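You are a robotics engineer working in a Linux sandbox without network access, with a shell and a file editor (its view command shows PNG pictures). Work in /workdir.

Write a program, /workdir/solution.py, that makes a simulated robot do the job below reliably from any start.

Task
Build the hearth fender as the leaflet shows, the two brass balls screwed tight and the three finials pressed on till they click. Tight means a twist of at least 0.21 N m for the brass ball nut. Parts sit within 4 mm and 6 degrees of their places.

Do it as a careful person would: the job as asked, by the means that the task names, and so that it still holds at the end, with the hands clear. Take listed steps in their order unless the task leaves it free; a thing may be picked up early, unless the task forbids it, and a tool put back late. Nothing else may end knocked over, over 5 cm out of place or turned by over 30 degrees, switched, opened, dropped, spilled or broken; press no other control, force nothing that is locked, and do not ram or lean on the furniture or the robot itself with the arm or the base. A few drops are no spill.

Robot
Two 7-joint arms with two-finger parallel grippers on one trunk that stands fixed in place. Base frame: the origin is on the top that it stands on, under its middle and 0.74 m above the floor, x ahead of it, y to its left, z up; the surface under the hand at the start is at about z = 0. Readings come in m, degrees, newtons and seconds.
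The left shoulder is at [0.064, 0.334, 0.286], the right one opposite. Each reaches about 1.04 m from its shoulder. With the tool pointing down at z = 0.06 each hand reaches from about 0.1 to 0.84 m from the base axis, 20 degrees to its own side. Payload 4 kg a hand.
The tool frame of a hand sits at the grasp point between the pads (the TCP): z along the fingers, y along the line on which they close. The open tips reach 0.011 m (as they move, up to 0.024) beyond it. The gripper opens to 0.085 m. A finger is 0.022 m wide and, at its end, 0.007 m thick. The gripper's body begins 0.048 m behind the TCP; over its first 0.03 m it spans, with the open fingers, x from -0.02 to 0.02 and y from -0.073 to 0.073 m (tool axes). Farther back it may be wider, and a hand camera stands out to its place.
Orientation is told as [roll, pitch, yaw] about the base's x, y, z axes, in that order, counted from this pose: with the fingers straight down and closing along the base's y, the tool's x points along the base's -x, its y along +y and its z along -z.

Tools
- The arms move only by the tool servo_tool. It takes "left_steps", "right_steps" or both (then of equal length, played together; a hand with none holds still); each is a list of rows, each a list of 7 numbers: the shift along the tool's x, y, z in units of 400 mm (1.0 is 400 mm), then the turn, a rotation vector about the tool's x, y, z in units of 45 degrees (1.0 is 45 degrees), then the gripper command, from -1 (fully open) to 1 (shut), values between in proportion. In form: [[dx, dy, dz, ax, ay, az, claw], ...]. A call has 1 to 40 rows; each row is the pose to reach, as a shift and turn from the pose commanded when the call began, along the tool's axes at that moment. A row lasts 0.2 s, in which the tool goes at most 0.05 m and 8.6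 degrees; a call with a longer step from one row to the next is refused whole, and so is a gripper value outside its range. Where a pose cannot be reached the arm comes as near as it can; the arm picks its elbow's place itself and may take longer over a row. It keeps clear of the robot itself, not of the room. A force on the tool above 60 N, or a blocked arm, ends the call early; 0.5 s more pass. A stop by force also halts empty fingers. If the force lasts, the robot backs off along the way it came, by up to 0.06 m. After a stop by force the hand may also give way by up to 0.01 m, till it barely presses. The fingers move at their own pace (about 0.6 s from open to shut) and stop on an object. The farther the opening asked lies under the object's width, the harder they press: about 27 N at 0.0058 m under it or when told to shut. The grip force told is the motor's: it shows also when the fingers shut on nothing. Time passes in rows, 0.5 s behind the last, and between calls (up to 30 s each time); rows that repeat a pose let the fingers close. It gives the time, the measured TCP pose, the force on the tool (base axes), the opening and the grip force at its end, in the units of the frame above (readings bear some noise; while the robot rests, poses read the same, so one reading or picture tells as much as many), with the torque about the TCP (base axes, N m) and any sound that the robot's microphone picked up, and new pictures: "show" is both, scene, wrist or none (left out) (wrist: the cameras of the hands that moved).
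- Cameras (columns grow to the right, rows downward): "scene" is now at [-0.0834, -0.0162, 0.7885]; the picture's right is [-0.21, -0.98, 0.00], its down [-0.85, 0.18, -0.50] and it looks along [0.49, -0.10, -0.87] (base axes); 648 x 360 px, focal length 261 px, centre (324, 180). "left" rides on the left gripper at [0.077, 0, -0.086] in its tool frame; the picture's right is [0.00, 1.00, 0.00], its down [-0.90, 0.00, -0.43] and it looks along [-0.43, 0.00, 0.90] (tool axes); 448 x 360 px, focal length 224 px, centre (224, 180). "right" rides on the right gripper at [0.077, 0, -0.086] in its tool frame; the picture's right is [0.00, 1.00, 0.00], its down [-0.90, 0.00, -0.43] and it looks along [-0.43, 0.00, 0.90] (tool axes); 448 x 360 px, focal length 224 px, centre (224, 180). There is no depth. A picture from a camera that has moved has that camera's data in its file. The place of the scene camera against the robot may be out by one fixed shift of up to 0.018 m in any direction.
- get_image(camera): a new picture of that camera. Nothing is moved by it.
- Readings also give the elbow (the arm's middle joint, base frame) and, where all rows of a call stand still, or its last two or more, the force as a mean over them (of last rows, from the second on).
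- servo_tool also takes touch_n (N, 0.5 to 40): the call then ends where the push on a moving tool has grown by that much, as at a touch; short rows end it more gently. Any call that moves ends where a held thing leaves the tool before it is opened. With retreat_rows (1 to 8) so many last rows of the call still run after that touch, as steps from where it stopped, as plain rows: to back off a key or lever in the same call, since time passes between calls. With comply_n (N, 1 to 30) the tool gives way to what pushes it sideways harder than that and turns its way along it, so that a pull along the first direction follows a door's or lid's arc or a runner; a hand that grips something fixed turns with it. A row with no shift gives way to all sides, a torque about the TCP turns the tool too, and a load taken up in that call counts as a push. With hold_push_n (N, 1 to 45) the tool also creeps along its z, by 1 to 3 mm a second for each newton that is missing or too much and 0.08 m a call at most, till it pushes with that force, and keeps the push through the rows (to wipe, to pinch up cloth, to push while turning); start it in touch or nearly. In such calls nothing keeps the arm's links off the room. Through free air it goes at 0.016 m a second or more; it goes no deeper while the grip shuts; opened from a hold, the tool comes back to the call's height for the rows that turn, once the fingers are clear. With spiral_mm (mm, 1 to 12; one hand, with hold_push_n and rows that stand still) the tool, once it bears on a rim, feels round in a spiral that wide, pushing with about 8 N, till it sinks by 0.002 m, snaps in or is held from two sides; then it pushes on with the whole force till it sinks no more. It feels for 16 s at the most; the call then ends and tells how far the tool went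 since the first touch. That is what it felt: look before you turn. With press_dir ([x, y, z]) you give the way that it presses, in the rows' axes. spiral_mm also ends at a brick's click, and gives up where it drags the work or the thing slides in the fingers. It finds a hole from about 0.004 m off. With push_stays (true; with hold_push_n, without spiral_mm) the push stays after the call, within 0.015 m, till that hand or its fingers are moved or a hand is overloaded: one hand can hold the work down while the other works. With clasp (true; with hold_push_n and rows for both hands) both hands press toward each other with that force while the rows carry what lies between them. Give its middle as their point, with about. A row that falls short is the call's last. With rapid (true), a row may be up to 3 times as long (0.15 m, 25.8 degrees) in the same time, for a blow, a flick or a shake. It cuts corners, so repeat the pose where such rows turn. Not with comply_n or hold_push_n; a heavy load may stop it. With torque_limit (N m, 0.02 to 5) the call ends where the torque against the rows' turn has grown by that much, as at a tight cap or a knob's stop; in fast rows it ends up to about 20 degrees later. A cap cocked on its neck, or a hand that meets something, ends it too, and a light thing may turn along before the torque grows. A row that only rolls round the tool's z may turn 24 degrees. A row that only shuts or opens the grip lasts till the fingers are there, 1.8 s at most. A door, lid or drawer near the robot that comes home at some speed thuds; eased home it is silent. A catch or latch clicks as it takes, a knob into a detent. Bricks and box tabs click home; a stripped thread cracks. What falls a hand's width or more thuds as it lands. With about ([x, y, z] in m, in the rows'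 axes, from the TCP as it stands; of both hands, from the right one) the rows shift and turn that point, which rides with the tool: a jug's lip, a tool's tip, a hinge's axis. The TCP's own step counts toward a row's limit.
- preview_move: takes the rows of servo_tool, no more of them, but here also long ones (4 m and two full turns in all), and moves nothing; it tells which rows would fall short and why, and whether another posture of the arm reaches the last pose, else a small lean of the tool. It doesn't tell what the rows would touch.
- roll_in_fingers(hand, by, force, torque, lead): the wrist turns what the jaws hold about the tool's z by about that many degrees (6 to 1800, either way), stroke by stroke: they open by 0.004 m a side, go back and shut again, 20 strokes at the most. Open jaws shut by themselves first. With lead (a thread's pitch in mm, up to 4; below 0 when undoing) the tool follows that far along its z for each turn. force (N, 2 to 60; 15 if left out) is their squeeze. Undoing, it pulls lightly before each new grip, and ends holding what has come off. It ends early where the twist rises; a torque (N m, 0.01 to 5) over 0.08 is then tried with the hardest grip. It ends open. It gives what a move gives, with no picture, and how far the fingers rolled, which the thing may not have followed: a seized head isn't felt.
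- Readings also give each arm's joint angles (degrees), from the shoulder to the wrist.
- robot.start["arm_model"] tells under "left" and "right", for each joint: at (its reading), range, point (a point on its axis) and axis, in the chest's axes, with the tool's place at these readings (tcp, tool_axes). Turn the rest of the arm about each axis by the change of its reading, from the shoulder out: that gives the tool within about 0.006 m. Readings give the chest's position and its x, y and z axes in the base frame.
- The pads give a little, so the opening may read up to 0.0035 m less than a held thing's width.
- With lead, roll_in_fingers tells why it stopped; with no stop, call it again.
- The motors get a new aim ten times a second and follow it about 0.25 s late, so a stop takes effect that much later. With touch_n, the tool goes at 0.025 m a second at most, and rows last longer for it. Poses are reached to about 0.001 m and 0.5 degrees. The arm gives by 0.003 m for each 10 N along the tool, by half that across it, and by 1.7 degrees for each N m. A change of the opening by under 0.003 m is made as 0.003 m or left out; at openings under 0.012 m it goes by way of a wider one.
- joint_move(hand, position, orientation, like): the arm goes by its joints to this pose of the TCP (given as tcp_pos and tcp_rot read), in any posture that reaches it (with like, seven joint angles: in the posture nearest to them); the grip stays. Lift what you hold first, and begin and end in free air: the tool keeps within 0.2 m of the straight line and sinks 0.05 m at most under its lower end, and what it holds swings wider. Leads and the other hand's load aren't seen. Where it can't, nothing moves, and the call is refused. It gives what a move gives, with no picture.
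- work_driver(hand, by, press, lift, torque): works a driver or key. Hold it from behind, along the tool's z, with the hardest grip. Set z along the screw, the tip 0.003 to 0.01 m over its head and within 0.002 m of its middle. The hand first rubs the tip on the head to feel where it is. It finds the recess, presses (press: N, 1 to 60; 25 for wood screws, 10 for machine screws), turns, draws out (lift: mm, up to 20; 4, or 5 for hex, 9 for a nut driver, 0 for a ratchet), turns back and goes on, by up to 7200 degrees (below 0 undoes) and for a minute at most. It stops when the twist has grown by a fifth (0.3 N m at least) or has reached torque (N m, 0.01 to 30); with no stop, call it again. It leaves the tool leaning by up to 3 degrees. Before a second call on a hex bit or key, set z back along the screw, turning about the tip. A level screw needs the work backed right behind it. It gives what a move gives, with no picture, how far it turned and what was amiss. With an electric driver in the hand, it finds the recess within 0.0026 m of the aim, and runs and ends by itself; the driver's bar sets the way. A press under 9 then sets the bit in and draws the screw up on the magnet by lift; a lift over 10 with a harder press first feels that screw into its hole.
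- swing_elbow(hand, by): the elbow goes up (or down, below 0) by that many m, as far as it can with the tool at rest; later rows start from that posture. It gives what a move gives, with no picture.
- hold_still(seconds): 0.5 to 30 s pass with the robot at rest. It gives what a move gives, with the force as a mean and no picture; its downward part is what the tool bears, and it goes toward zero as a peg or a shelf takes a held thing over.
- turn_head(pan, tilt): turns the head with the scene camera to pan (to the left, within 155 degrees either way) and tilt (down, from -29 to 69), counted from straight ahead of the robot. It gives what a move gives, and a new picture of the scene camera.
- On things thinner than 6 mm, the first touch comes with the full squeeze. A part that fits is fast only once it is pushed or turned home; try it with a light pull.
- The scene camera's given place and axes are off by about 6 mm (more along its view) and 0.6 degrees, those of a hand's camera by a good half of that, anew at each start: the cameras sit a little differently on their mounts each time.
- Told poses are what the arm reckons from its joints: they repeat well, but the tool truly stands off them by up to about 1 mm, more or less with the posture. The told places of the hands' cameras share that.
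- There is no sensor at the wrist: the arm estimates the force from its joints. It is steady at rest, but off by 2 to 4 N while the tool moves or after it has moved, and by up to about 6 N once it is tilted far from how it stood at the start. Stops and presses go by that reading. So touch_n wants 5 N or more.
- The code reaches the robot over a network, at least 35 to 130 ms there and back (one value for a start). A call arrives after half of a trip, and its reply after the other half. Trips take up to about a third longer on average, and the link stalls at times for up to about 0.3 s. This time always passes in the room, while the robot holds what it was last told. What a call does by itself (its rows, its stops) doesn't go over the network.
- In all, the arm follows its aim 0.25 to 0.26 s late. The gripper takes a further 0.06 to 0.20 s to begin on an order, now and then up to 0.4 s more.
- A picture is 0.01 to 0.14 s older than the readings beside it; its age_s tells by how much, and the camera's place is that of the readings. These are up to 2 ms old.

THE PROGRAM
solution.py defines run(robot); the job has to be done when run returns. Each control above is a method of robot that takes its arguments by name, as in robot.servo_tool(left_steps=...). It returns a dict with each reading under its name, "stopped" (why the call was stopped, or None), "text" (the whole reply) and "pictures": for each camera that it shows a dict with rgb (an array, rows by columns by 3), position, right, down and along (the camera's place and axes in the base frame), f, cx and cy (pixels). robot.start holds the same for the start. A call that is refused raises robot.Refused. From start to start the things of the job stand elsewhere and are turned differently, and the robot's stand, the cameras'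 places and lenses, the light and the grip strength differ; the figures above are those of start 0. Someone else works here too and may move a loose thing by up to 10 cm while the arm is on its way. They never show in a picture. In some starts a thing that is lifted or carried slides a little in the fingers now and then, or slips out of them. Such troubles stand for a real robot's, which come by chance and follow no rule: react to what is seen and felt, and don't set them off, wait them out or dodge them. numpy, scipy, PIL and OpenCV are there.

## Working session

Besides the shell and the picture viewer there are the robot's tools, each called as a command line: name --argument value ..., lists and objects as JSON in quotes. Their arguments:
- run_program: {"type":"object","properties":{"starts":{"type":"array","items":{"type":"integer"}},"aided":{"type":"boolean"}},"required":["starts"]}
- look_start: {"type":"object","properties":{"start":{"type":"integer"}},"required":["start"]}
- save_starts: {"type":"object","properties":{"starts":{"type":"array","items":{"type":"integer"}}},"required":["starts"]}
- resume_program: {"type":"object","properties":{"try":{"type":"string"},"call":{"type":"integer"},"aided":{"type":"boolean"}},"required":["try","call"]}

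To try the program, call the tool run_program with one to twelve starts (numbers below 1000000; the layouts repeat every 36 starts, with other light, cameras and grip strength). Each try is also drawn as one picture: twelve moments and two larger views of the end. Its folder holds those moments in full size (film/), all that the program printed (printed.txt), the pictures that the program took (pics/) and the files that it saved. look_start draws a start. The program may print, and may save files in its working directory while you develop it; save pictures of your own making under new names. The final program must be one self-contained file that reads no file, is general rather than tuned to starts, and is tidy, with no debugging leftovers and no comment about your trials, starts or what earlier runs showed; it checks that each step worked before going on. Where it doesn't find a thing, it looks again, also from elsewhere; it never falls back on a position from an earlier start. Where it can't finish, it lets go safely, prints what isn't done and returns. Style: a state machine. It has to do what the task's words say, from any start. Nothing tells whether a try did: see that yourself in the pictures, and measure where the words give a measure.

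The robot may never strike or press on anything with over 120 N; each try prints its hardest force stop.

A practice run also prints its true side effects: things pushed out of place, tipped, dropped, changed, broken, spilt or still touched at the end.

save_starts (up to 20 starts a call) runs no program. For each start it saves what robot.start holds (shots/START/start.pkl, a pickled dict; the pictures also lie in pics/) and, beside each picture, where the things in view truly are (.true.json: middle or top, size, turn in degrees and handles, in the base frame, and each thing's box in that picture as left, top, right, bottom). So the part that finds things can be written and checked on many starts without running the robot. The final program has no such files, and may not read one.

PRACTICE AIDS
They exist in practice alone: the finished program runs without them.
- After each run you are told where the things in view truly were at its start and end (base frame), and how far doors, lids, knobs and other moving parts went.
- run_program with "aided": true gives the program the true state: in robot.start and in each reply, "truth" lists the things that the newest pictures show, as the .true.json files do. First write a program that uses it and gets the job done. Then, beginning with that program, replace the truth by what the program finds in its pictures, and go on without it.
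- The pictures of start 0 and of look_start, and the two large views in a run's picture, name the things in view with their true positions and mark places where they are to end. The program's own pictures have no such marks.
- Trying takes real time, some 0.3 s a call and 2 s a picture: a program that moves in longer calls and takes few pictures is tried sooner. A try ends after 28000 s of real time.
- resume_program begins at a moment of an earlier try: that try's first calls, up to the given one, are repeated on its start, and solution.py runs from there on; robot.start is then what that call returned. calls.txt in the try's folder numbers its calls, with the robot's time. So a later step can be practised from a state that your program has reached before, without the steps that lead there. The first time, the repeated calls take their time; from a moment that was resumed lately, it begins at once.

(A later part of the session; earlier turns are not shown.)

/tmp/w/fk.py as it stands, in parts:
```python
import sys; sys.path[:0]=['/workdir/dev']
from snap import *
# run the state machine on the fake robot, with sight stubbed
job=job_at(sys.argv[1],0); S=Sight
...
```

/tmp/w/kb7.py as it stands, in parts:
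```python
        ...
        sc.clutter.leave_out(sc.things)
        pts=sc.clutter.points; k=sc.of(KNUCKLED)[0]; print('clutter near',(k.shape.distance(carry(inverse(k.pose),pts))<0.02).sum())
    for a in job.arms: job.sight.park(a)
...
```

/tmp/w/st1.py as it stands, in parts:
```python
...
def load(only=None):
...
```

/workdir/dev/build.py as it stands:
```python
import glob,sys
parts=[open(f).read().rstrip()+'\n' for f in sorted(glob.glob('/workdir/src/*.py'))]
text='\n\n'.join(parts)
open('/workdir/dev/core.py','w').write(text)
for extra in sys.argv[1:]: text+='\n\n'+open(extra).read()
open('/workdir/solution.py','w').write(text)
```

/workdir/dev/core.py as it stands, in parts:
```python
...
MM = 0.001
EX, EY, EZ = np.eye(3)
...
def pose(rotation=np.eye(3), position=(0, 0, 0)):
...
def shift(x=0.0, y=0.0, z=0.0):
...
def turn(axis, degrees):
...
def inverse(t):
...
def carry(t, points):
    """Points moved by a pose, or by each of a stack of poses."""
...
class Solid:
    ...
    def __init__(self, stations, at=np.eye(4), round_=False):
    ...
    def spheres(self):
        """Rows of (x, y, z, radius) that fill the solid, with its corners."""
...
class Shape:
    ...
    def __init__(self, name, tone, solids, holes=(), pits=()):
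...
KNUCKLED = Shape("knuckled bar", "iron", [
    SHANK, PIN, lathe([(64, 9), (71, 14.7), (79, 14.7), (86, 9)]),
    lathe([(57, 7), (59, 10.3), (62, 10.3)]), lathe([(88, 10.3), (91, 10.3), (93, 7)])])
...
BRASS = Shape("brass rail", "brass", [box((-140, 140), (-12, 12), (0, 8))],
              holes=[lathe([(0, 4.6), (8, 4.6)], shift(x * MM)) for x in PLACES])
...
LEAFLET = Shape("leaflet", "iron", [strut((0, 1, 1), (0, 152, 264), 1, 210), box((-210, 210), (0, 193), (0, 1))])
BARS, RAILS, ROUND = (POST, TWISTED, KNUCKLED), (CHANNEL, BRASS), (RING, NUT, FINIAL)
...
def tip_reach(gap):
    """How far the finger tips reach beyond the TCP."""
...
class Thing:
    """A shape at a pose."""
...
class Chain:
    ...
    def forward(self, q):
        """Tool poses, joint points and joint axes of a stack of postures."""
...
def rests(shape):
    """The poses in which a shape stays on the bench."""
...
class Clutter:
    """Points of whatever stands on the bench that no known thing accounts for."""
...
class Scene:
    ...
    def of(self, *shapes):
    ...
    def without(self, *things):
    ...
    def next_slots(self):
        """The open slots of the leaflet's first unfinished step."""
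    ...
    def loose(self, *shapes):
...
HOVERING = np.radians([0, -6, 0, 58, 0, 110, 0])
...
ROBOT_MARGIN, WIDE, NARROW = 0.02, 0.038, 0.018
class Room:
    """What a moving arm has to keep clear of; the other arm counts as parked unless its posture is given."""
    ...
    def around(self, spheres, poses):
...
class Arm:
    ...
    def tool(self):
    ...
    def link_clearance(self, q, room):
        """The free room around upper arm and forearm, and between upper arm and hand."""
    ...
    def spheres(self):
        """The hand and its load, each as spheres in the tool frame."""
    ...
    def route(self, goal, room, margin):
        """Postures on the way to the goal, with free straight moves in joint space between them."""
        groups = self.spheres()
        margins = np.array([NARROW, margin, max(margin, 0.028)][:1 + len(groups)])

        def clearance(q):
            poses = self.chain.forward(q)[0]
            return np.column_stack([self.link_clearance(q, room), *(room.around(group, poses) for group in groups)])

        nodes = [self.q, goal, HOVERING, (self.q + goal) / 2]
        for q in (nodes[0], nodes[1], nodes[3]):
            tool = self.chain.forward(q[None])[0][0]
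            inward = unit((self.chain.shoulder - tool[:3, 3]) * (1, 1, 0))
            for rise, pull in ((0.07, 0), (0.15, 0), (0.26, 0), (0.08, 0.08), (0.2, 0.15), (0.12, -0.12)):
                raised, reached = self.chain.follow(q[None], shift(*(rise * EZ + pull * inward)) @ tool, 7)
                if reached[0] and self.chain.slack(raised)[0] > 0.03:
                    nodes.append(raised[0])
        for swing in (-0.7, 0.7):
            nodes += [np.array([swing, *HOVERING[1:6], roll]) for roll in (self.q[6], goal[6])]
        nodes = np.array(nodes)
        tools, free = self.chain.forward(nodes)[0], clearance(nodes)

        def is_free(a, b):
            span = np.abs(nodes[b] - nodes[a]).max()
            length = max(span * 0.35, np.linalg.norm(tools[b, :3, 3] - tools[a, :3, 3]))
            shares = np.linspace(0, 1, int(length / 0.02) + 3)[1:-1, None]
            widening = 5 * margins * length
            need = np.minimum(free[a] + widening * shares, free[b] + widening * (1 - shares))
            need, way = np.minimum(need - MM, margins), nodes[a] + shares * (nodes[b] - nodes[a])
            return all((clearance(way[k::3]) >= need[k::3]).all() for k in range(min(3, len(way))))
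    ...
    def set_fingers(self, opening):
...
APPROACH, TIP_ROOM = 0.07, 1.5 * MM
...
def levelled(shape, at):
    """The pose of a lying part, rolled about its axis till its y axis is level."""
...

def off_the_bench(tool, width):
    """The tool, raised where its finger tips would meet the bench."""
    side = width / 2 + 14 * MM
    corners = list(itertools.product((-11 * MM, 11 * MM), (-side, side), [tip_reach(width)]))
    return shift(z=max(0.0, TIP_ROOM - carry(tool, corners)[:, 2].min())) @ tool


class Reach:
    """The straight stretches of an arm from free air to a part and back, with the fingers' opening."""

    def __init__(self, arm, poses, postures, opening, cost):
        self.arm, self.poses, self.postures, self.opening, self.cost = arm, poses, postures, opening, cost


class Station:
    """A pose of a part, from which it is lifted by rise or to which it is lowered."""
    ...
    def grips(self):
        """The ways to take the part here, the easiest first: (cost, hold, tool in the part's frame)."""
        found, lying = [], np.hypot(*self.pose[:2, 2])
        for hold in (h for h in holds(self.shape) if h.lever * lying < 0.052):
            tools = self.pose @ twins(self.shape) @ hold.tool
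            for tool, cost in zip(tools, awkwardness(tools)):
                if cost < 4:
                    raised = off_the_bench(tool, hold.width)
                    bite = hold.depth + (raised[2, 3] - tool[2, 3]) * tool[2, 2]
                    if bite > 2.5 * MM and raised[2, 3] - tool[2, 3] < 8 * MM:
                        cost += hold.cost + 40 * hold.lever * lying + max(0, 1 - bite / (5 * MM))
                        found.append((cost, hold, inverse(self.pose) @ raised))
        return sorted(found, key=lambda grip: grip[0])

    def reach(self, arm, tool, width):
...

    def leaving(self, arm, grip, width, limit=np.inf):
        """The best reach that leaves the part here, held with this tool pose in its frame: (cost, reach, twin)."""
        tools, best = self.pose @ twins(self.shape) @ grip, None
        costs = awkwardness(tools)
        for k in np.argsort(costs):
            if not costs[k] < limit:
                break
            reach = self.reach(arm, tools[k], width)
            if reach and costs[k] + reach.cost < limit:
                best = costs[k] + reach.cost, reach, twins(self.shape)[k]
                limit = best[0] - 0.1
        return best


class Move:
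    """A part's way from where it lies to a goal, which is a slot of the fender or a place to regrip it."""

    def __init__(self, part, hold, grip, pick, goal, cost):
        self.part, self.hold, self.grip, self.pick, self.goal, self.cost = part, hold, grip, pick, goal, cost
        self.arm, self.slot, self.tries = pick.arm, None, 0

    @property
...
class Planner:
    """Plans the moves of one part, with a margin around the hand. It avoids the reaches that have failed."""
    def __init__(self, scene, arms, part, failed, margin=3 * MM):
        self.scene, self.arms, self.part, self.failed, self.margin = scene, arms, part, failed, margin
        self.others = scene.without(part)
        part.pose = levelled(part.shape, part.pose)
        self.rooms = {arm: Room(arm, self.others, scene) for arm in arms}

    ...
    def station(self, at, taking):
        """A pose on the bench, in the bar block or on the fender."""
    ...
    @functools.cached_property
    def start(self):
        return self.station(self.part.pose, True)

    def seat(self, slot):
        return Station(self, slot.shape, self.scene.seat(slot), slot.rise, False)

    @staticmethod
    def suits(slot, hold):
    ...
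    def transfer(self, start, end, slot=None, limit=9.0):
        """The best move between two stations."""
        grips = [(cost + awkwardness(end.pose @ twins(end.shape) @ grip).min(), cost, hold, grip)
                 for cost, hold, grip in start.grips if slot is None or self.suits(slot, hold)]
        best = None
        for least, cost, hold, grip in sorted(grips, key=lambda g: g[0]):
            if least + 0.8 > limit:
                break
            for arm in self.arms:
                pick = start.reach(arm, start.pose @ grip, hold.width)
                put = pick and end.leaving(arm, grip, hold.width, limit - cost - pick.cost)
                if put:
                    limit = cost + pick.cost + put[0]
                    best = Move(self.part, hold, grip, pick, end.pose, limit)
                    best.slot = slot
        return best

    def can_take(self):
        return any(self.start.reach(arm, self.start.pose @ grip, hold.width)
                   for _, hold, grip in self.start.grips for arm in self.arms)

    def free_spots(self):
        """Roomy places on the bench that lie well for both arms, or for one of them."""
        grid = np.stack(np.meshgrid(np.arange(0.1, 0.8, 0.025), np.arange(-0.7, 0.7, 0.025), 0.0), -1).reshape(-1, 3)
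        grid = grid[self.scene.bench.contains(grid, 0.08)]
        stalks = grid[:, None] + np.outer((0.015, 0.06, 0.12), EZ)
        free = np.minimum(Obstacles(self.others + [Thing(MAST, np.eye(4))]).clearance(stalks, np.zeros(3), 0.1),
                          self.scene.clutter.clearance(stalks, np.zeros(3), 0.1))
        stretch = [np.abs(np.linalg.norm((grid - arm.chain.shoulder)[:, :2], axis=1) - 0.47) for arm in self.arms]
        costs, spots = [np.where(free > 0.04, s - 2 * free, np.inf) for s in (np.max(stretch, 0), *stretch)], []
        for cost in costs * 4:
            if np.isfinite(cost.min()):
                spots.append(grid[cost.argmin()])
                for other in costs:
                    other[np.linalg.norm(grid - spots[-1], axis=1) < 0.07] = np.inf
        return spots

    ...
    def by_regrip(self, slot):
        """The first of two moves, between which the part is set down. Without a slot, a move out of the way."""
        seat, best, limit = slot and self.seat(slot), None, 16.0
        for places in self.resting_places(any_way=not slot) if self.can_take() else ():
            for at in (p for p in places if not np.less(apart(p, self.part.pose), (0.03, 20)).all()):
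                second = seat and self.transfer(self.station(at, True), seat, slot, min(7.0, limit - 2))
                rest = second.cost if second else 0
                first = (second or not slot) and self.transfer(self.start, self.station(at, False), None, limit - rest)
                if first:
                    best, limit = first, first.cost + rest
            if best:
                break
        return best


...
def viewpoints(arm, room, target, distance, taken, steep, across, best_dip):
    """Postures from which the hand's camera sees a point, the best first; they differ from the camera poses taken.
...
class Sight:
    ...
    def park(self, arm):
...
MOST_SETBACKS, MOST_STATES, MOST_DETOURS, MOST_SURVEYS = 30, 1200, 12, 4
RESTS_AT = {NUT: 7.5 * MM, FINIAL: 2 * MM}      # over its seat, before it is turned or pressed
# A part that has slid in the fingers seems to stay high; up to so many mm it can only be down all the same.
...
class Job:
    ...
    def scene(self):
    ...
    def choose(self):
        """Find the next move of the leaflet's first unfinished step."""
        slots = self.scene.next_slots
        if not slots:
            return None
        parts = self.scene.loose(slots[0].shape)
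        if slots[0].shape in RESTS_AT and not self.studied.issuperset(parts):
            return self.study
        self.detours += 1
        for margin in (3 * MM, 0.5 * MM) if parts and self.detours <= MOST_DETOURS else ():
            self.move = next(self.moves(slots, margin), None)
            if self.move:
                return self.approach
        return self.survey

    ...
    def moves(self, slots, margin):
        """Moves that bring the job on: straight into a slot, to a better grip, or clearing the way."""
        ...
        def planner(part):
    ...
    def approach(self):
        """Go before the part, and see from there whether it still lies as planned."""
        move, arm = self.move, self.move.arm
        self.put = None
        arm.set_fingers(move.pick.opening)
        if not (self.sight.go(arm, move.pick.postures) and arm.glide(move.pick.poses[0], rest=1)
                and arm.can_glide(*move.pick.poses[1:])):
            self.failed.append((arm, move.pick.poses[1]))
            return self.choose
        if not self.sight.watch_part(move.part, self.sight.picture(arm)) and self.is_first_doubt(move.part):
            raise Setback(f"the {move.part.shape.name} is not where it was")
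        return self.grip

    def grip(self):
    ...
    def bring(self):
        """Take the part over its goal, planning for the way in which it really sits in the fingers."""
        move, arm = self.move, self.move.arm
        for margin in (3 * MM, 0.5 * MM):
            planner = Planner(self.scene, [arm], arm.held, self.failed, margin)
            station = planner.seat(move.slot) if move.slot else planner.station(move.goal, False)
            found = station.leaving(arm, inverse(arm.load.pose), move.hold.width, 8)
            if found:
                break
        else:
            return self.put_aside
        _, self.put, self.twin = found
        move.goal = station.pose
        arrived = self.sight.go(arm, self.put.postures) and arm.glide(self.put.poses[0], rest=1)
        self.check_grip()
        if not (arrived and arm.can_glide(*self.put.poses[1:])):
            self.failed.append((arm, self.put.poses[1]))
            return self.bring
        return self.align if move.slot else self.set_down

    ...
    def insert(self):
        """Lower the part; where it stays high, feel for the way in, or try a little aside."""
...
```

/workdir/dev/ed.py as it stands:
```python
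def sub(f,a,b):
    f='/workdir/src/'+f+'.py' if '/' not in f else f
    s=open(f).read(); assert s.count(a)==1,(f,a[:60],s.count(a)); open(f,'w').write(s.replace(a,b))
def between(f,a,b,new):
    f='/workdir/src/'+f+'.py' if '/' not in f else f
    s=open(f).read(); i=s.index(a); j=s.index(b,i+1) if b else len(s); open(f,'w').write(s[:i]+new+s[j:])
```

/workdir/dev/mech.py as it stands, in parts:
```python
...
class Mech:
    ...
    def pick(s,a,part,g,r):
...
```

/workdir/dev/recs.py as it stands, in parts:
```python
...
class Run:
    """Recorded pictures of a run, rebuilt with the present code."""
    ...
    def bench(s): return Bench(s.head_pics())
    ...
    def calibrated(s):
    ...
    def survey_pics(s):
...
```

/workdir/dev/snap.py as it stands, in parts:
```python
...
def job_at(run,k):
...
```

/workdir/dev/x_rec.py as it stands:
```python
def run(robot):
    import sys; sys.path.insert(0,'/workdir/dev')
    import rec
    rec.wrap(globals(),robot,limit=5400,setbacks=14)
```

```bash
cd /workdir && cat > /tmp/w/rt.py <<'EOF'
import sys; sys.path[:0]=['/workdir/dev']
from snap import *
import time
np.set_printoptions(precision=0,suppress=True,linewidth=150)
rng=np.random.default_rng(0); tot=bad=0; T=0; steps=0
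for run in ('016_start59','016_start49','016_start69','016_start65'):
    job=job_at(run,2); sc=job.scene
    def put(a,q): job.link.robot.put(a.side,q); job.link.reply=job.link.robot.state
    for a in job.arms: put(a,a.parked)
    for arm in job.arms:
        room=Room(arm,sc.things,sc); G=[]
        for t in sc.loose():
            v=viewpoints(arm,room,t.middle,0.25,[],False,None,65)
            if v: G.append(v[rng.integers(min(len(v),8))][1])
        pairs=[(arm.parked,g) for g in G]+[(g,arm.parked) for g in G[::2]]+list(zip(G,G[1:])); n=0
        for a,b in pairs:
            put(arm,a); t=time.time(); r=arm.route(b,room,WIDE)
            if r is None: r=arm.route(b,room,NARROW)
            T+=time.time()-t; tot+=1; bad+=r is None; n+=r is None; steps+=0 if r is None else len(r)
        put(arm,arm.parked); print(run,arm.side,n,len(pairs))
print(bad,tot,'time %.0f steps %d'%(T,steps))
EOF
python3 /tmp/w/rt.py; cat > /tmp/w/e7.py <<'EOF'
import sys; sys.path.insert(0,'/workdir/dev')
from ed import *
sub('e_arm','''        for swing in (-0.7, 0.7):
            nodes += [np.array([swing, *HOVERING[1:6], roll]) for roll in (self.q[6], goal[6])]
''','''        for swing in (-0.7, 0.7):
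            nodes += [np.array([swing, *HOVERING[1:6], roll]) for roll in (self.q[6], goal[6])]
        for q in (nodes[0], nodes[1], nodes[3]):
            nodes += [np.array([q[0], lean, 0, 0.9, *q[4:]]) for lean in (0, 0.3)]
''')
EOF
python3 /tmp/w/e7.py; python3 dev/build.py; python3 /tmp/w/rt.py
```

```text
016_start59 left 0 34
016_start59 right 21 34
016_start49 left 0 37
016_start49 right 0 37
016_start69 left 0 29
016_start69 right 0 29
016_start65 left 0 34
016_start65 right 0 34
21 268 time 17 steps 332
016_start59 left 0 34
016_start59 right 21 34
016_start49 left 0 37
016_start49 right 0 37
016_start69 left 0 29
016_start69 right 0 29
016_start65 left 0 34
016_start65 right 0 34
21 268 time 20 steps 328
```

```bash
cd /workdir && cat > /tmp/w/kb9.py <<'EOF'
import sys; sys.path[:0]=['/workdir/dev']
from snap import *
np.set_printoptions(precision=3,suppress=True,linewidth=150)
for run in ('016_start59','016_start49','016_start69'):
    job=job_at(run,2); sc=job.scene; L,Rr=job.arms
    room=Room(Rr,sc.things,sc); w=sc.bench.walls[0]; print(run,Rr.chain.shoulder,carry(inverse(w.pose),Rr.chain.shoulder))
    for q in ([0,-20,-12,60,0,60,0],[0,0,0,52,0,60,0],[30,0,0,52,0,60,0],[30,17,0,52,0,60,0],[20,-20,-12,60,0,60,0],[-20,-20,-12,60,0,60,0],[73,0,0,52,0,60,0]):
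        q=np.radians(q); t,p,_=Rr.chain.forward(q[None]); print(np.degrees(q),Rr.link_clearance(q[None],room),room.around(Rr.spheres()[0],t),p[0,3],p[0,5])
EOF
python3 /tmp/w/kb9.py
```

```text
016_start59 [ 0.06  -0.33   0.286] [ 0.903 -0.069  0.286]
[  0. -20. -12.  60.   0.  60.   0.] [0.04] [0.04] [-0.085 -0.335  0.681] [ 0.11  -0.272  0.919]
[ 0.  0.  0. 52.  0. 60.  0.] [-0.002] [-0.024] [ 0.06  -0.335  0.707] [ 0.308 -0.329  0.9  ]
[30.  0.  0. 52.  0. 60.  0.] [0.016] [0.04] [ 0.063 -0.335  0.707] [ 0.274 -0.205  0.9  ]
[30. 17.  0. 52.  0. 60.  0.] [0.023] [0.04] [ 0.169 -0.273  0.688] [ 0.42  -0.121  0.801]
[ 20. -20. -12.  60.   0.  60.   0.] [-0.006] [0.04] [-0.075 -0.385  0.681] [ 0.087 -0.259  0.919]
[-20. -20. -12.  60.   0.  60.   0.] [0.038] [-0.028] [-0.078 -0.285  0.681] [ 0.127 -0.293  0.919]
[73.  0.  0. 52.  0. 60.  0.] [0.017] [0.04] [ 0.065 -0.331  0.707] [ 0.131 -0.093  0.9  ]
016_start49 [ 0.06  -0.33   0.286] [ 0.92  -0.078  0.286]
[  0. -20. -12.  60.   0.  60.   0.] [0.04] [0.04] [-0.085 -0.335  0.681] [ 0.11  -0.272  0.919]
[ 0.  0.  0. 52.  0. 60.  0.] [0.009] [-0.004] [ 0.06  -0.335  0.706] [ 0.308 -0.329  0.9  ]
[30.  0.  0. 52.  0. 60.  0.] [0.035] [0.04] [ 0.063 -0.335  0.706] [ 0.274 -0.205  0.9  ]
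[30. 17.  0. 52.  0. 60.  0.] [0.039] [0.04] [ 0.169 -0.273  0.688] [ 0.42  -0.121  0.801]
[ 20. -20. -12.  60.   0.  60.   0.] [0.] [0.04] [-0.074 -0.385  0.681] [ 0.087 -0.259  0.919]
[-20. -20. -12.  60.   0.  60.   0.] [0.04] [-0.012] [-0.078 -0.285  0.681] [ 0.127 -0.293  0.919]
[73.  0.  0. 52.  0. 60.  0.] [0.035] [0.04] [ 0.065 -0.331  0.706] [ 0.131 -0.093  0.9  ]
016_start69 [ 0.06  -0.33   0.286] [ 0.912 -0.078  0.286]
[  0. -20. -12.  60.   0.  60.   0.] [0.04] [0.04] [-0.085 -0.336  0.681] [ 0.11  -0.273  0.919]
[ 0.  0.  0. 52.  0. 60.  0.] [0.009] [-0.004] [ 0.06  -0.335  0.707] [ 0.308 -0.329  0.9  ]
[30.  0.  0. 52.  0. 60.  0.] [0.029] [0.04] [ 0.063 -0.335  0.707] [ 0.274 -0.205  0.9  ]
[30. 17.  0. 52.  0. 60.  0.] [0.035] [0.04] [ 0.169 -0.273  0.688] [ 0.42  -0.121  0.801]
[ 20. -20. -12.  60.   0.  60.   0.] [0.] [0.04] [-0.074 -0.385  0.681] [ 0.087 -0.259  0.919]
[-20. -20. -12.  60.   0.  60.   0.] [0.04] [-0.012] [-0.078 -0.286  0.681] [ 0.127 -0.293  0.919]
[73.  0.  0. 52.  0. 60.  0.] [0.029] [0.04] [ 0.065 -0.332  0.707] [ 0.131 -0.093  0.9  ]
```

```bash
cd /workdir && cat > /tmp/w/e8.py <<'EOF'
import sys; sys.path.insert(0,'/workdir/dev')
from ed import *
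sub('e_arm','margins = np.array([NARROW, margin, max(margin, 0.028)][:1 + len(groups)])','margins = np.array([0.55 * margin, margin, max(margin, 0.028)][:1 + len(groups)])')
EOF
python3 /tmp/w/e8.py; python3 dev/build.py; python3 /tmp/w/rt.py; sed -i 's/^        pts=sc.clutter.points/        R=Run(run,upto=110).calibrated(); sc.clutter=Clutter(R.survey_pics(),sc.things)\n        pts=sc.clutter.points/' /tmp/w/kb7.py; python3 /tmp/w/kb7.py
```

```text
016_start59 left 0 34
016_start59 right 0 34
016_start49 left 0 37
016_start49 right 0 37
016_start69 left 0 29
016_start69 right 0 29
016_start65 left 0 34
016_start65 right 0 34
0 268 time 20 steps 371
clutter near 44
016_start65 ['knuckled bar', 'twisted bar', 'twisted bar'] 0.003 ('brass rail', 'right', None, array([ 0.525, -0.45 ,  0.   ]), np.float64(2.2794629977358616), 0.048) 1s
  go True 25
clutter near 430
016_start69 ['knuckled bar', 'twisted bar', 'twisted bar'] 0.003 None 0s
016_start69 ['knuckled bar', 'twisted bar', 'twisted bar'] 0.0005 ('knuckled bar', 'right', None, array([0.525, 0.323, 0.022]), np.float64(7.715022508591061), 0.02) 4s
  go True 12
016_start59 ['knuckled bar', 'twisted bar', 'twisted bar'] 0.003 ('knuckled bar', 'right', None, array([0.733, 0.05 , 0.008]), np.float64(6.407535112109691), 0.036000000000000004) 2s
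  go True 21
```

```bash
cd /workdir && cat > /tmp/w/kb10.py <<'EOF'
import sys; sys.path[:0]=['/workdir/dev']
from snap import *
import time
np.set_printoptions(precision=3,suppress=True)
run='016_start65'
for dl in (0.019,0.023):
  for clut in (0,1):
    job=job_at(run,3); sc=job.scene
    sc.things+=[Thing(KNUCKLED,shift(0.531,0.132)@turn(EZ,-89.6)@rests(KNUCKLED)[0])]
    l=sc.of(LEAFLET)[0]; l.pose=l.pose@shift(-0.012,dl)
    R=Run(run,upto=110).calibrated(); sc.clutter=Clutter(R.survey_pics(),sc.things) if clut else Clutter()
    sc.things.remove(sc.of(BRASS)[0])
    for a in job.arms: job.sight.park(a)
    for margin in (3*MM,0.5*MM):
        t=time.time(); m=next(job.moves(sc.next_slots[:1],margin),None)
        print(dl,clut,margin,m and (m.part.shape.name,m.arm.side,m.slot and sc.slots.index(m.slot),m.goal[:3,3],m.cost,m.pick.opening,m.grip[:3,3]),'%.0fs'%(time.time()-t))
        if m: break
import json
for f in sorted(glob.glob(f'/workdir/shots/29/pics/*.true.json')):
    d=json.load(open(f)); d=d if isinstance(d,list) else d['things']
    print([t for t in d if 'leaf' in t['name']])
print(l.pose)
EOF
python3 /tmp/w/kb10.py
```

```text
0.019 0 0.003 None 0s
0.019 0 0.0005 None 0s
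0.019 1 0.003 None 0s
0.019 1 0.0005 None 0s
0.023 0 0.003 None 0s
0.023 0 0.0005 None 0s
0.023 1 0.003 None 0s
0.023 1 0.0005 None 0s
[]
[]
[]
[[ 0.099  0.995 -0.     0.55 ]
 [-0.995  0.099  0.     0.066]
 [ 0.     0.     1.    -0.   ]
 [ 0.     0.     0.     1.   ]]
```

```bash
cd /workdir && cat > /tmp/w/e9.py <<'EOF'
import sys; sys.path.insert(0,'/workdir/dev')
from ed import *
between('f_plans','def off_the_bench(tool','class Reach:','''def off_the_bench(tool, width):
    """The tool, raised in the plane between its fingers where their tips would meet the bench."""
    side, up = width / 2 + 14 * MM, EZ - tool[2, 1] * tool[:3, 1]
    corners = list(itertools.product((-11 * MM, 11 * MM), (-side, side), [tip_reach(width)]))
    return shift(*up / up[2] * max(0.0, TIP_ROOM - carry(tool, corners)[:, 2].min())) @ tool


''')
sub('f_plans','''                    bite = hold.depth + (raised[2, 3] - tool[2, 3]) * tool[2, 2]
''','''                    bite = hold.depth + (raised - tool)[:3, 3] @ tool[:3, 2]
''')
sub('f_plans','''    def leaving(self, arm''','''    def can_take(self):
        return any(self.reach(arm, self.pose @ grip, hold.width)
                   for _, hold, grip in self.grips for arm in self.planner.arms)

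    def leaving(self, arm''')
between('f_plans','    def can_take(self):\n        return any(self.start.reach','    def free_spots','')
sub('f_plans','if self.can_take() else ():','if self.start.can_take() else ():')
sub('f_plans','''    def start(self):
        return self.station(self.part.pose, True)
''','''    def start(self):
        """Where the part is taken. A lying bar with no room over it is taken aslant, and rolls to suit the pads."""
        level = self.station(self.part.pose, True)
        rolls = (0, 15, -15, 25, -25) if level.shape in BARS and level.pose[2, 2] < 0.5 and self.margin < MM else ()
        stations = (Station(self, level.shape, level.pose @ turn(EZ, roll), level.rise, True) for roll in rolls)
        return next(filter(Station.can_take, stations), level)
''')
sub('f_plans','''    def __init__(self, part, hold, grip, pick, goal, cost):
        self.part, self.hold, self.grip, self.pick, self.goal, self.cost = part, hold, grip, pick, goal, cost
        self.arm, self.slot, self.tries = pick.arm, None, 0
''','''    def __init__(self, part, hold, grip, pick, start, goal, slot, cost):
        self.part, self.hold, self.grip, self.pick, self.arm = part, hold, grip, pick, pick.arm
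        self.start, self.goal, self.slot, self.cost, self.tries = start, goal, slot, cost, 0
''')
sub('f_plans','''                    best = Move(self.part, hold, grip, pick, end.pose, limit)
                    best.slot = slot
''','''                    best = Move(self.part, hold, grip, pick, start.pose, end.pose, slot, limit)
''')
sub('f_plans','''        self.others = scene.without(part)
        part.pose = levelled(part.shape, part.pose)
''','''        self.others = scene.without(part)
''')
sub('h_job','''        self.put = None
        arm.set_fingers(move.pick.opening)''','''        self.put, move.part.pose = None, move.start
        arm.set_fingers(move.pick.opening)''')
EOF
python3 /tmp/w/e9.py; python3 dev/build.py; python3 /tmp/w/kb10.py | head -8
```

```text
0.019 0 0.003 None 0s
0.019 0 0.0005 None 1s
0.019 1 0.003 None 0s
0.019 1 0.0005 None 1s
0.023 0 0.003 None 0s
0.023 0 0.0005 ('knuckled bar', 'left', None, array([0.475, 0.148, 0.022]), np.float64(5.237508783332037), 0.02, array([-0.02 , -0.   ,  0.114])) 3s
0.023 1 0.003 None 0s
0.023 1 0.0005 ('knuckled bar', 'right', None, array([ 0.401, -0.015,  0.022]), np.float64(5.334460975510252), 0.02, array([-0.02 , -0.   ,  0.114])) 2s
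```

```bash
cd /workdir && cat > /tmp/w/e10.py <<'EOF'
import sys; sys.path.insert(0,'/workdir/dev')
from ed import *
sub('h_job','for margin in (3 * MM, 0.5 * MM) if parts and self.detours <= MOST_DETOURS else ():','for margin in MARGINS if parts and self.detours <= MOST_DETOURS else ():')
sub('h_job','''        for margin in (3 * MM, 0.5 * MM):
            planner = Planner(self.scene, [arm]''','''        for margin in MARGINS[:2]:
            planner = Planner(self.scene, [arm]''')
sub('h_job','''RESTS_AT = {''','''MARGINS = 3 * MM, 0.5 * MM, -2.5 * MM           # around the hand; with the last it may brush a neighbour
RESTS_AT = {''')
sub('/tmp/w/kb10.py','(3*MM,0.5*MM)','MARGINS')
EOF
python3 /tmp/w/e10.py; python3 dev/build.py; python3 /tmp/w/kb10.py | head -12; python3 /tmp/w/sv.py 016_start65 016_start69 016_start42; python3 /tmp/w/fk.py 015_start8 | tail -3
```

```text
0.019 0 0.003 None 0s
0.019 0 0.0005 None 1s
0.019 0 -0.0025 ('knuckled bar', 'left', None, array([0.475, 0.148, 0.022]), np.float64(5.412919978023001), 0.026000000000000002, array([-0.02 , -0.   ,  0.114])) 3s
0.019 1 0.003 None 0s
0.019 1 0.0005 None 1s
0.019 1 -0.0025 ('knuckled bar', 'right', None, array([ 0.401, -0.015,  0.022]), np.float64(5.509872170201216), 0.026000000000000002, array([-0.02 , -0.   ,  0.114])) 4s
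0.023 0 0.003 None 0s
0.023 0 0.0005 ('knuckled bar', 'left', None, array([0.475, 0.148, 0.022]), np.float64(5.237508783332037), 0.02, array([-0.02 , -0.   ,  0.114])) 3s
0.023 1 0.003 None 0s
0.023 1 0.0005 ('knuckled bar', 'right', None, array([ 0.401, -0.015,  0.022]), np.float64(5.334460975510252), 0.02, array([-0.02 , -0.   ,  0.114])) 2s
[]
[]
016_start65 missing []
    leaflet [0.643 0.066 0.132] [0. 0. 1.] 0.52 was 0.47 d 0.019
    leaflet [0.64  0.907 0.132] [0. 0. 1.] 0.43 was 0.30 d 0.336
    brass rail [0.482 0.141 0.004] [-0.  0.  1.] 0.90 was 0.64 d 0.000
    knuckled bar [0.53  0.132 0.013] [ 0.008 -0.996 -0.091] 0.62 was 0.00 d 9.000
016_start69 missing []
    leaflet [ 0.515 -0.291  0.132] [ 0. -0.  1.] 0.93 was 0.67 d 0.000
    channel rail [0.407 0.295 0.006] [ 0. -0.  1.] 0.69 was 0.78 d 0.000
    brass rail [ 0.54  -0.127  0.004] [0. 0. 1.] 0.88 was 0.00 d 9.000
    knuckled bar [ 0.562 -0.162  0.013] [ 0.958  0.273 -0.091] 0.70 was 0.56 d 0.631
    brass ball nut [ 0.181 -0.034  0.017] [-0. -0.  1.] 0.99 was 0.88 d 0.003
016_start42 missing []
    leaflet [0.426 0.896 0.132] [-0.  0.  1.] 0.38 was 0.28 d 0.000
    twisted bar [0.389 0.472 0.107] [-0.01   0.001  1.   ] 0.65 was 0.63 d 0.004
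Step 2: a collared post is in place
Step 2: a collared post is in placeTraceback (most recent call last):
  File "/tmp/w/fk.py", line 23, in <module>
    job.begin=job.choose; job.run(); print(fk.calls,fk.state['time'])
                          ~~~~~~~^^
  File "/workdir/dev/core.py", line 2232, in run
    state = state()
  File "/workdir/dev/core.py", line 2263, in survey
    self.sight.survey()
    ~~~~~~~~~~~~~~~~~^^
  File "/workdir/dev/core.py", line 2030, in survey
    scene, pictures = self.scene, self.sweep()
                                  ~~~~~~~~~~^^
  File "/workdir/dev/core.py", line 1998, in sweep
    arm.camera.learn(picture)
    ~~~~~~~~~~~~~~~~^^^^^^^^^
  File "/workdir/dev/core.py", line 450, in learn
    uv = picture.project(patch.reshape(-1, 3))
         ^^^^^^^^^^^^^^^
AttributeError: 'P' object has no attribute 'project'
```

```bash
cd /workdir && grep -n "knuckled\|SETBACK\|^== survey\|PRINT\|DEV" runs/015_start8/log.txt | cut -c1-170 | head; cat > /tmp/w/pl.py <<'EOF'
import sys; sys.path[:0]=['/workdir/dev']
from snap import *
import time
np.set_printoptions(precision=3,suppress=True)
job=job_at(sys.argv[1],int(sys.argv[2])); sc=job.scene
for t in sc.things: print(t.shape.name,t.middle,t.pose[:3,2])
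for a in job.arms: job.sight.park(a)
for margin in MARGINS:
    t=time.time(); m=next(job.moves([s for s in sc.slots if s.step==3][:1],margin),None)
    print(margin,m and (m.part.shape.name,m.arm.side,m.slot and sc.slots.index(m.slot),m.goal[:3,3],m.cost,m.pick.opening,m.grip[:3,3]),'%.0fs'%(time.time()-t))
EOF
python3 /tmp/w/pl.py 015_start8 0
```

```text
4:== survey cpu 1 real 19
198:PRINT Step 2: a collared post is in place
293:!! SETBACK the collared post does not go in
294:PRINT Setback: the collared post does not go in
390:PRINT Step 2: a collared post is in place
392:== survey cpu 125 real 960
469:    knuckled bar [1.045, 0.419, -0.004] z[-1.0, -0.0, -0.08] 0.58
525:PRINT Step 3: a twisted bar is in place
581:PRINT Step 3: a twisted bar is in place
583:== survey cpu 150 real 1249
fender base [ 0.517 -0.028  0.023] [0. 0. 1.]
leaflet [ 0.516 -0.289  0.132] [ 0.006 -0.007  1.   ]
bar block [ 0.809 -0.014  0.019] [0.001 0.002 1.   ]
ring block [0.214 0.082 0.008] [ 0.    -0.002  1.   ]
channel rail [0.608 0.113 0.006] [0.011 0.041 0.999]
brass rail [ 0.527 -0.16   0.004] [0.006 0.094 0.996]
collared post [0.75  0.194 0.014] [-0.931  0.35   0.104]
brass ball nut [ 0.169 -0.032  0.018] [-0.  0.  1.]
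brass ball nut [ 0.232 -0.22   0.017] [0. 0. 1.]
forged ring [ 0.251 -0.116  0.023] [-0.583 -0.813  0.   ]
forged ring [0.371 0.175 0.023] [-0.55   0.835  0.   ]
forged ring [ 0.101 -0.131  0.023] [ 0.788  0.616 -0.   ]
forged ring [0.183 0.195 0.023] [-0.826  0.563 -0.   ]
bud finial [0.537 0.193 0.012] [-0.942 -0.336  0.017]
bud finial [0.297 0.24  0.012] [-0.852 -0.524  0.017]
bud finial [0.3   0.001 0.012] [ 0.347 -0.938  0.017]
twisted bar [1.155 0.013 0.007] [-1.    -0.026  0.   ]
collared post [ 0.809 -0.014  0.105] [ 0.007 -0.005  1.   ]
twisted bar [ 0.905 -0.015  0.105] [0.005 0.007 1.   ]
0.003 None 0s
0.0005 None 0s
-0.0025 None 0s
```

```bash
cd /workdir && python3 /tmp/w/fk.py 016_start64 | tail -3; python3 dev/build.py dev/x_rec.py
```

```text
Step 5: a forged ring is in place
Step 5: a forged ring is in place
Step 5: a forged ring is in place
Traceback (most recent call last):
  File "/tmp/w/fk.py", line 23, in <module>
    job.begin=job.choose; job.run(); print(fk.calls,fk.state['time'])
                          ~~~~~~~^^
  File "/workdir/dev/core.py", line 2232, in run
    state = state()
  File "/workdir/dev/core.py", line 2263, in survey
    self.sight.survey()
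    ~~~~~~~~~~~~~~~~~^^
  File "/workdir/dev/core.py", line 2030, in survey
    scene, pictures = self.scene, self.sweep()
                                  ~~~~~~~~~~^^
  File "/workdir/dev/core.py", line 1998, in sweep
    arm.camera.learn(picture)
    ~~~~~~~~~~~~~~~~^^^^^^^^^
  File "/workdir/dev/core.py", line 450, in learn
    uv = picture.project(patch.reshape(-1, 3))
         ^^^^^^^^^^^^^^^
AttributeError: 'P' object has no attribute 'project'
```

```bash
cd /workdir && grep -n "move forged\|SETBACK\|^== survey\|PRINT\|DEV" runs/016_start64/log.txt | cut -c1-190 | head -40; grep -m8 "^    forged" runs/016_start64/log.txt
```

```text
4:== survey cpu 2 real 35
104:!! SETBACK the collared post is not where it was
106:PRINT Setback: the collared post is not where it was
188:PRINT Step 2: a collared post is in place
234:PRINT Step 2: a collared post is in place
323:PRINT Step 3: a knuckled bar is in place
335:!! SETBACK the twisted bar is not where it was
337:PRINT Setback: the twisted bar is not where it was
378:!! SETBACK the twisted bar is not where it was
380:PRINT Setback: the twisted bar is not where it was
460:PRINT Step 3: a twisted bar is in place
507:PRINT Step 3: a twisted bar is in place
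550:PRINT Step 4: a channel rail is in place
552:  move forged ring [0.508, -0.307, 0.023] z[-0.46, 0.89, 0.0] 0.97 right to slot 6 cost 0.6 grip [-0.023, -0.0, -0.0] lean 0 open 0.036000000000000004
594:PRINT Step 5: a forged ring is in place
596:  move forged ring [0.363, -0.381, 0.023] z[-0.39, 0.92, 0.0] 0.97 right to slot 7 cost 0.7 grip [-0.023, -0.0, 0.0] lean 0 open 0.036000000000000004
636:PRINT Step 5: a forged ring is in place
638:  move forged ring [0.317, -0.312, 0.023] z[-0.88, -0.48, -0.0] 0.97 left to slot 8 cost 1.1 grip [-0.023, 0.0, -0.0] lean 0 open 0.036000000000000004
681:PRINT Step 5: a forged ring is in place
719:== survey cpu 158 real 1600
769:  move forged ring [0.358, -0.026, 0.023] z[0.91, 0.43, 0.0] 0.98 left to slot 9 cost 0.5 grip [-0.023, 0.0, -0.0] lean 0 open 0.036000000000000004
810:PRINT Step 5: a forged ring is in place
858:PRINT Step 6: a brass rail is in place
900:PRINT Step 7: a brass ball nut is in place
980:!! SETBACK the brass ball nut has slipped out
981:PRINT Setback: the brass ball nut has slipped out
1011:!! SETBACK the brass ball nut is not where it was
1013:PRINT Setback: the brass ball nut is not where it was
1036:== survey cpu 207 real 3421
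1079:== survey cpu 232 real 3533
1121:== survey cpu 256 real 3631
1211:!! SETBACK the brass ball nut is not where it was
1213:PRINT Setback: the brass ball nut is not where it was
1287:!! SETBACK the brass ball nut has slipped out
1288:PRINT Setback: the brass ball nut has slipped out
1388:PRINT Step 7: a brass ball nut is in place
1429:PRINT Step 8: a bud finial is in place
1469:PRINT Step 8: a bud finial is in place
1512:PRINT Step 8: a bud finial is in place
1515:PRINT The fender is built.
    forged ring [0.508, -0.307, 0.023] z[-0.46, 0.89, 0.0] 0.97
    forged ring [0.363, -0.381, 0.023] z[-0.39, 0.92, 0.0] 0.97
    forged ring [0.317, -0.312, 0.023] z[-0.88, -0.48, -0.0] 0.97
    forged ring [0.426, 0.008, 0.006] z[-0.0, 0.0, 1.0] 0.93
    forged ring [0.508, -0.307, 0.023] z[-0.46, 0.89, 0.0] 0.97
    forged ring [0.363, -0.381, 0.023] z[-0.39, 0.92, 0.0] 0.97
    forged ring [0.317, -0.312, 0.023] z[-0.88, -0.48, -0.0] 0.97
    forged ring [0.426, 0.008, 0.006] z[-0.0, 0.0, 1.0] 0.93
```

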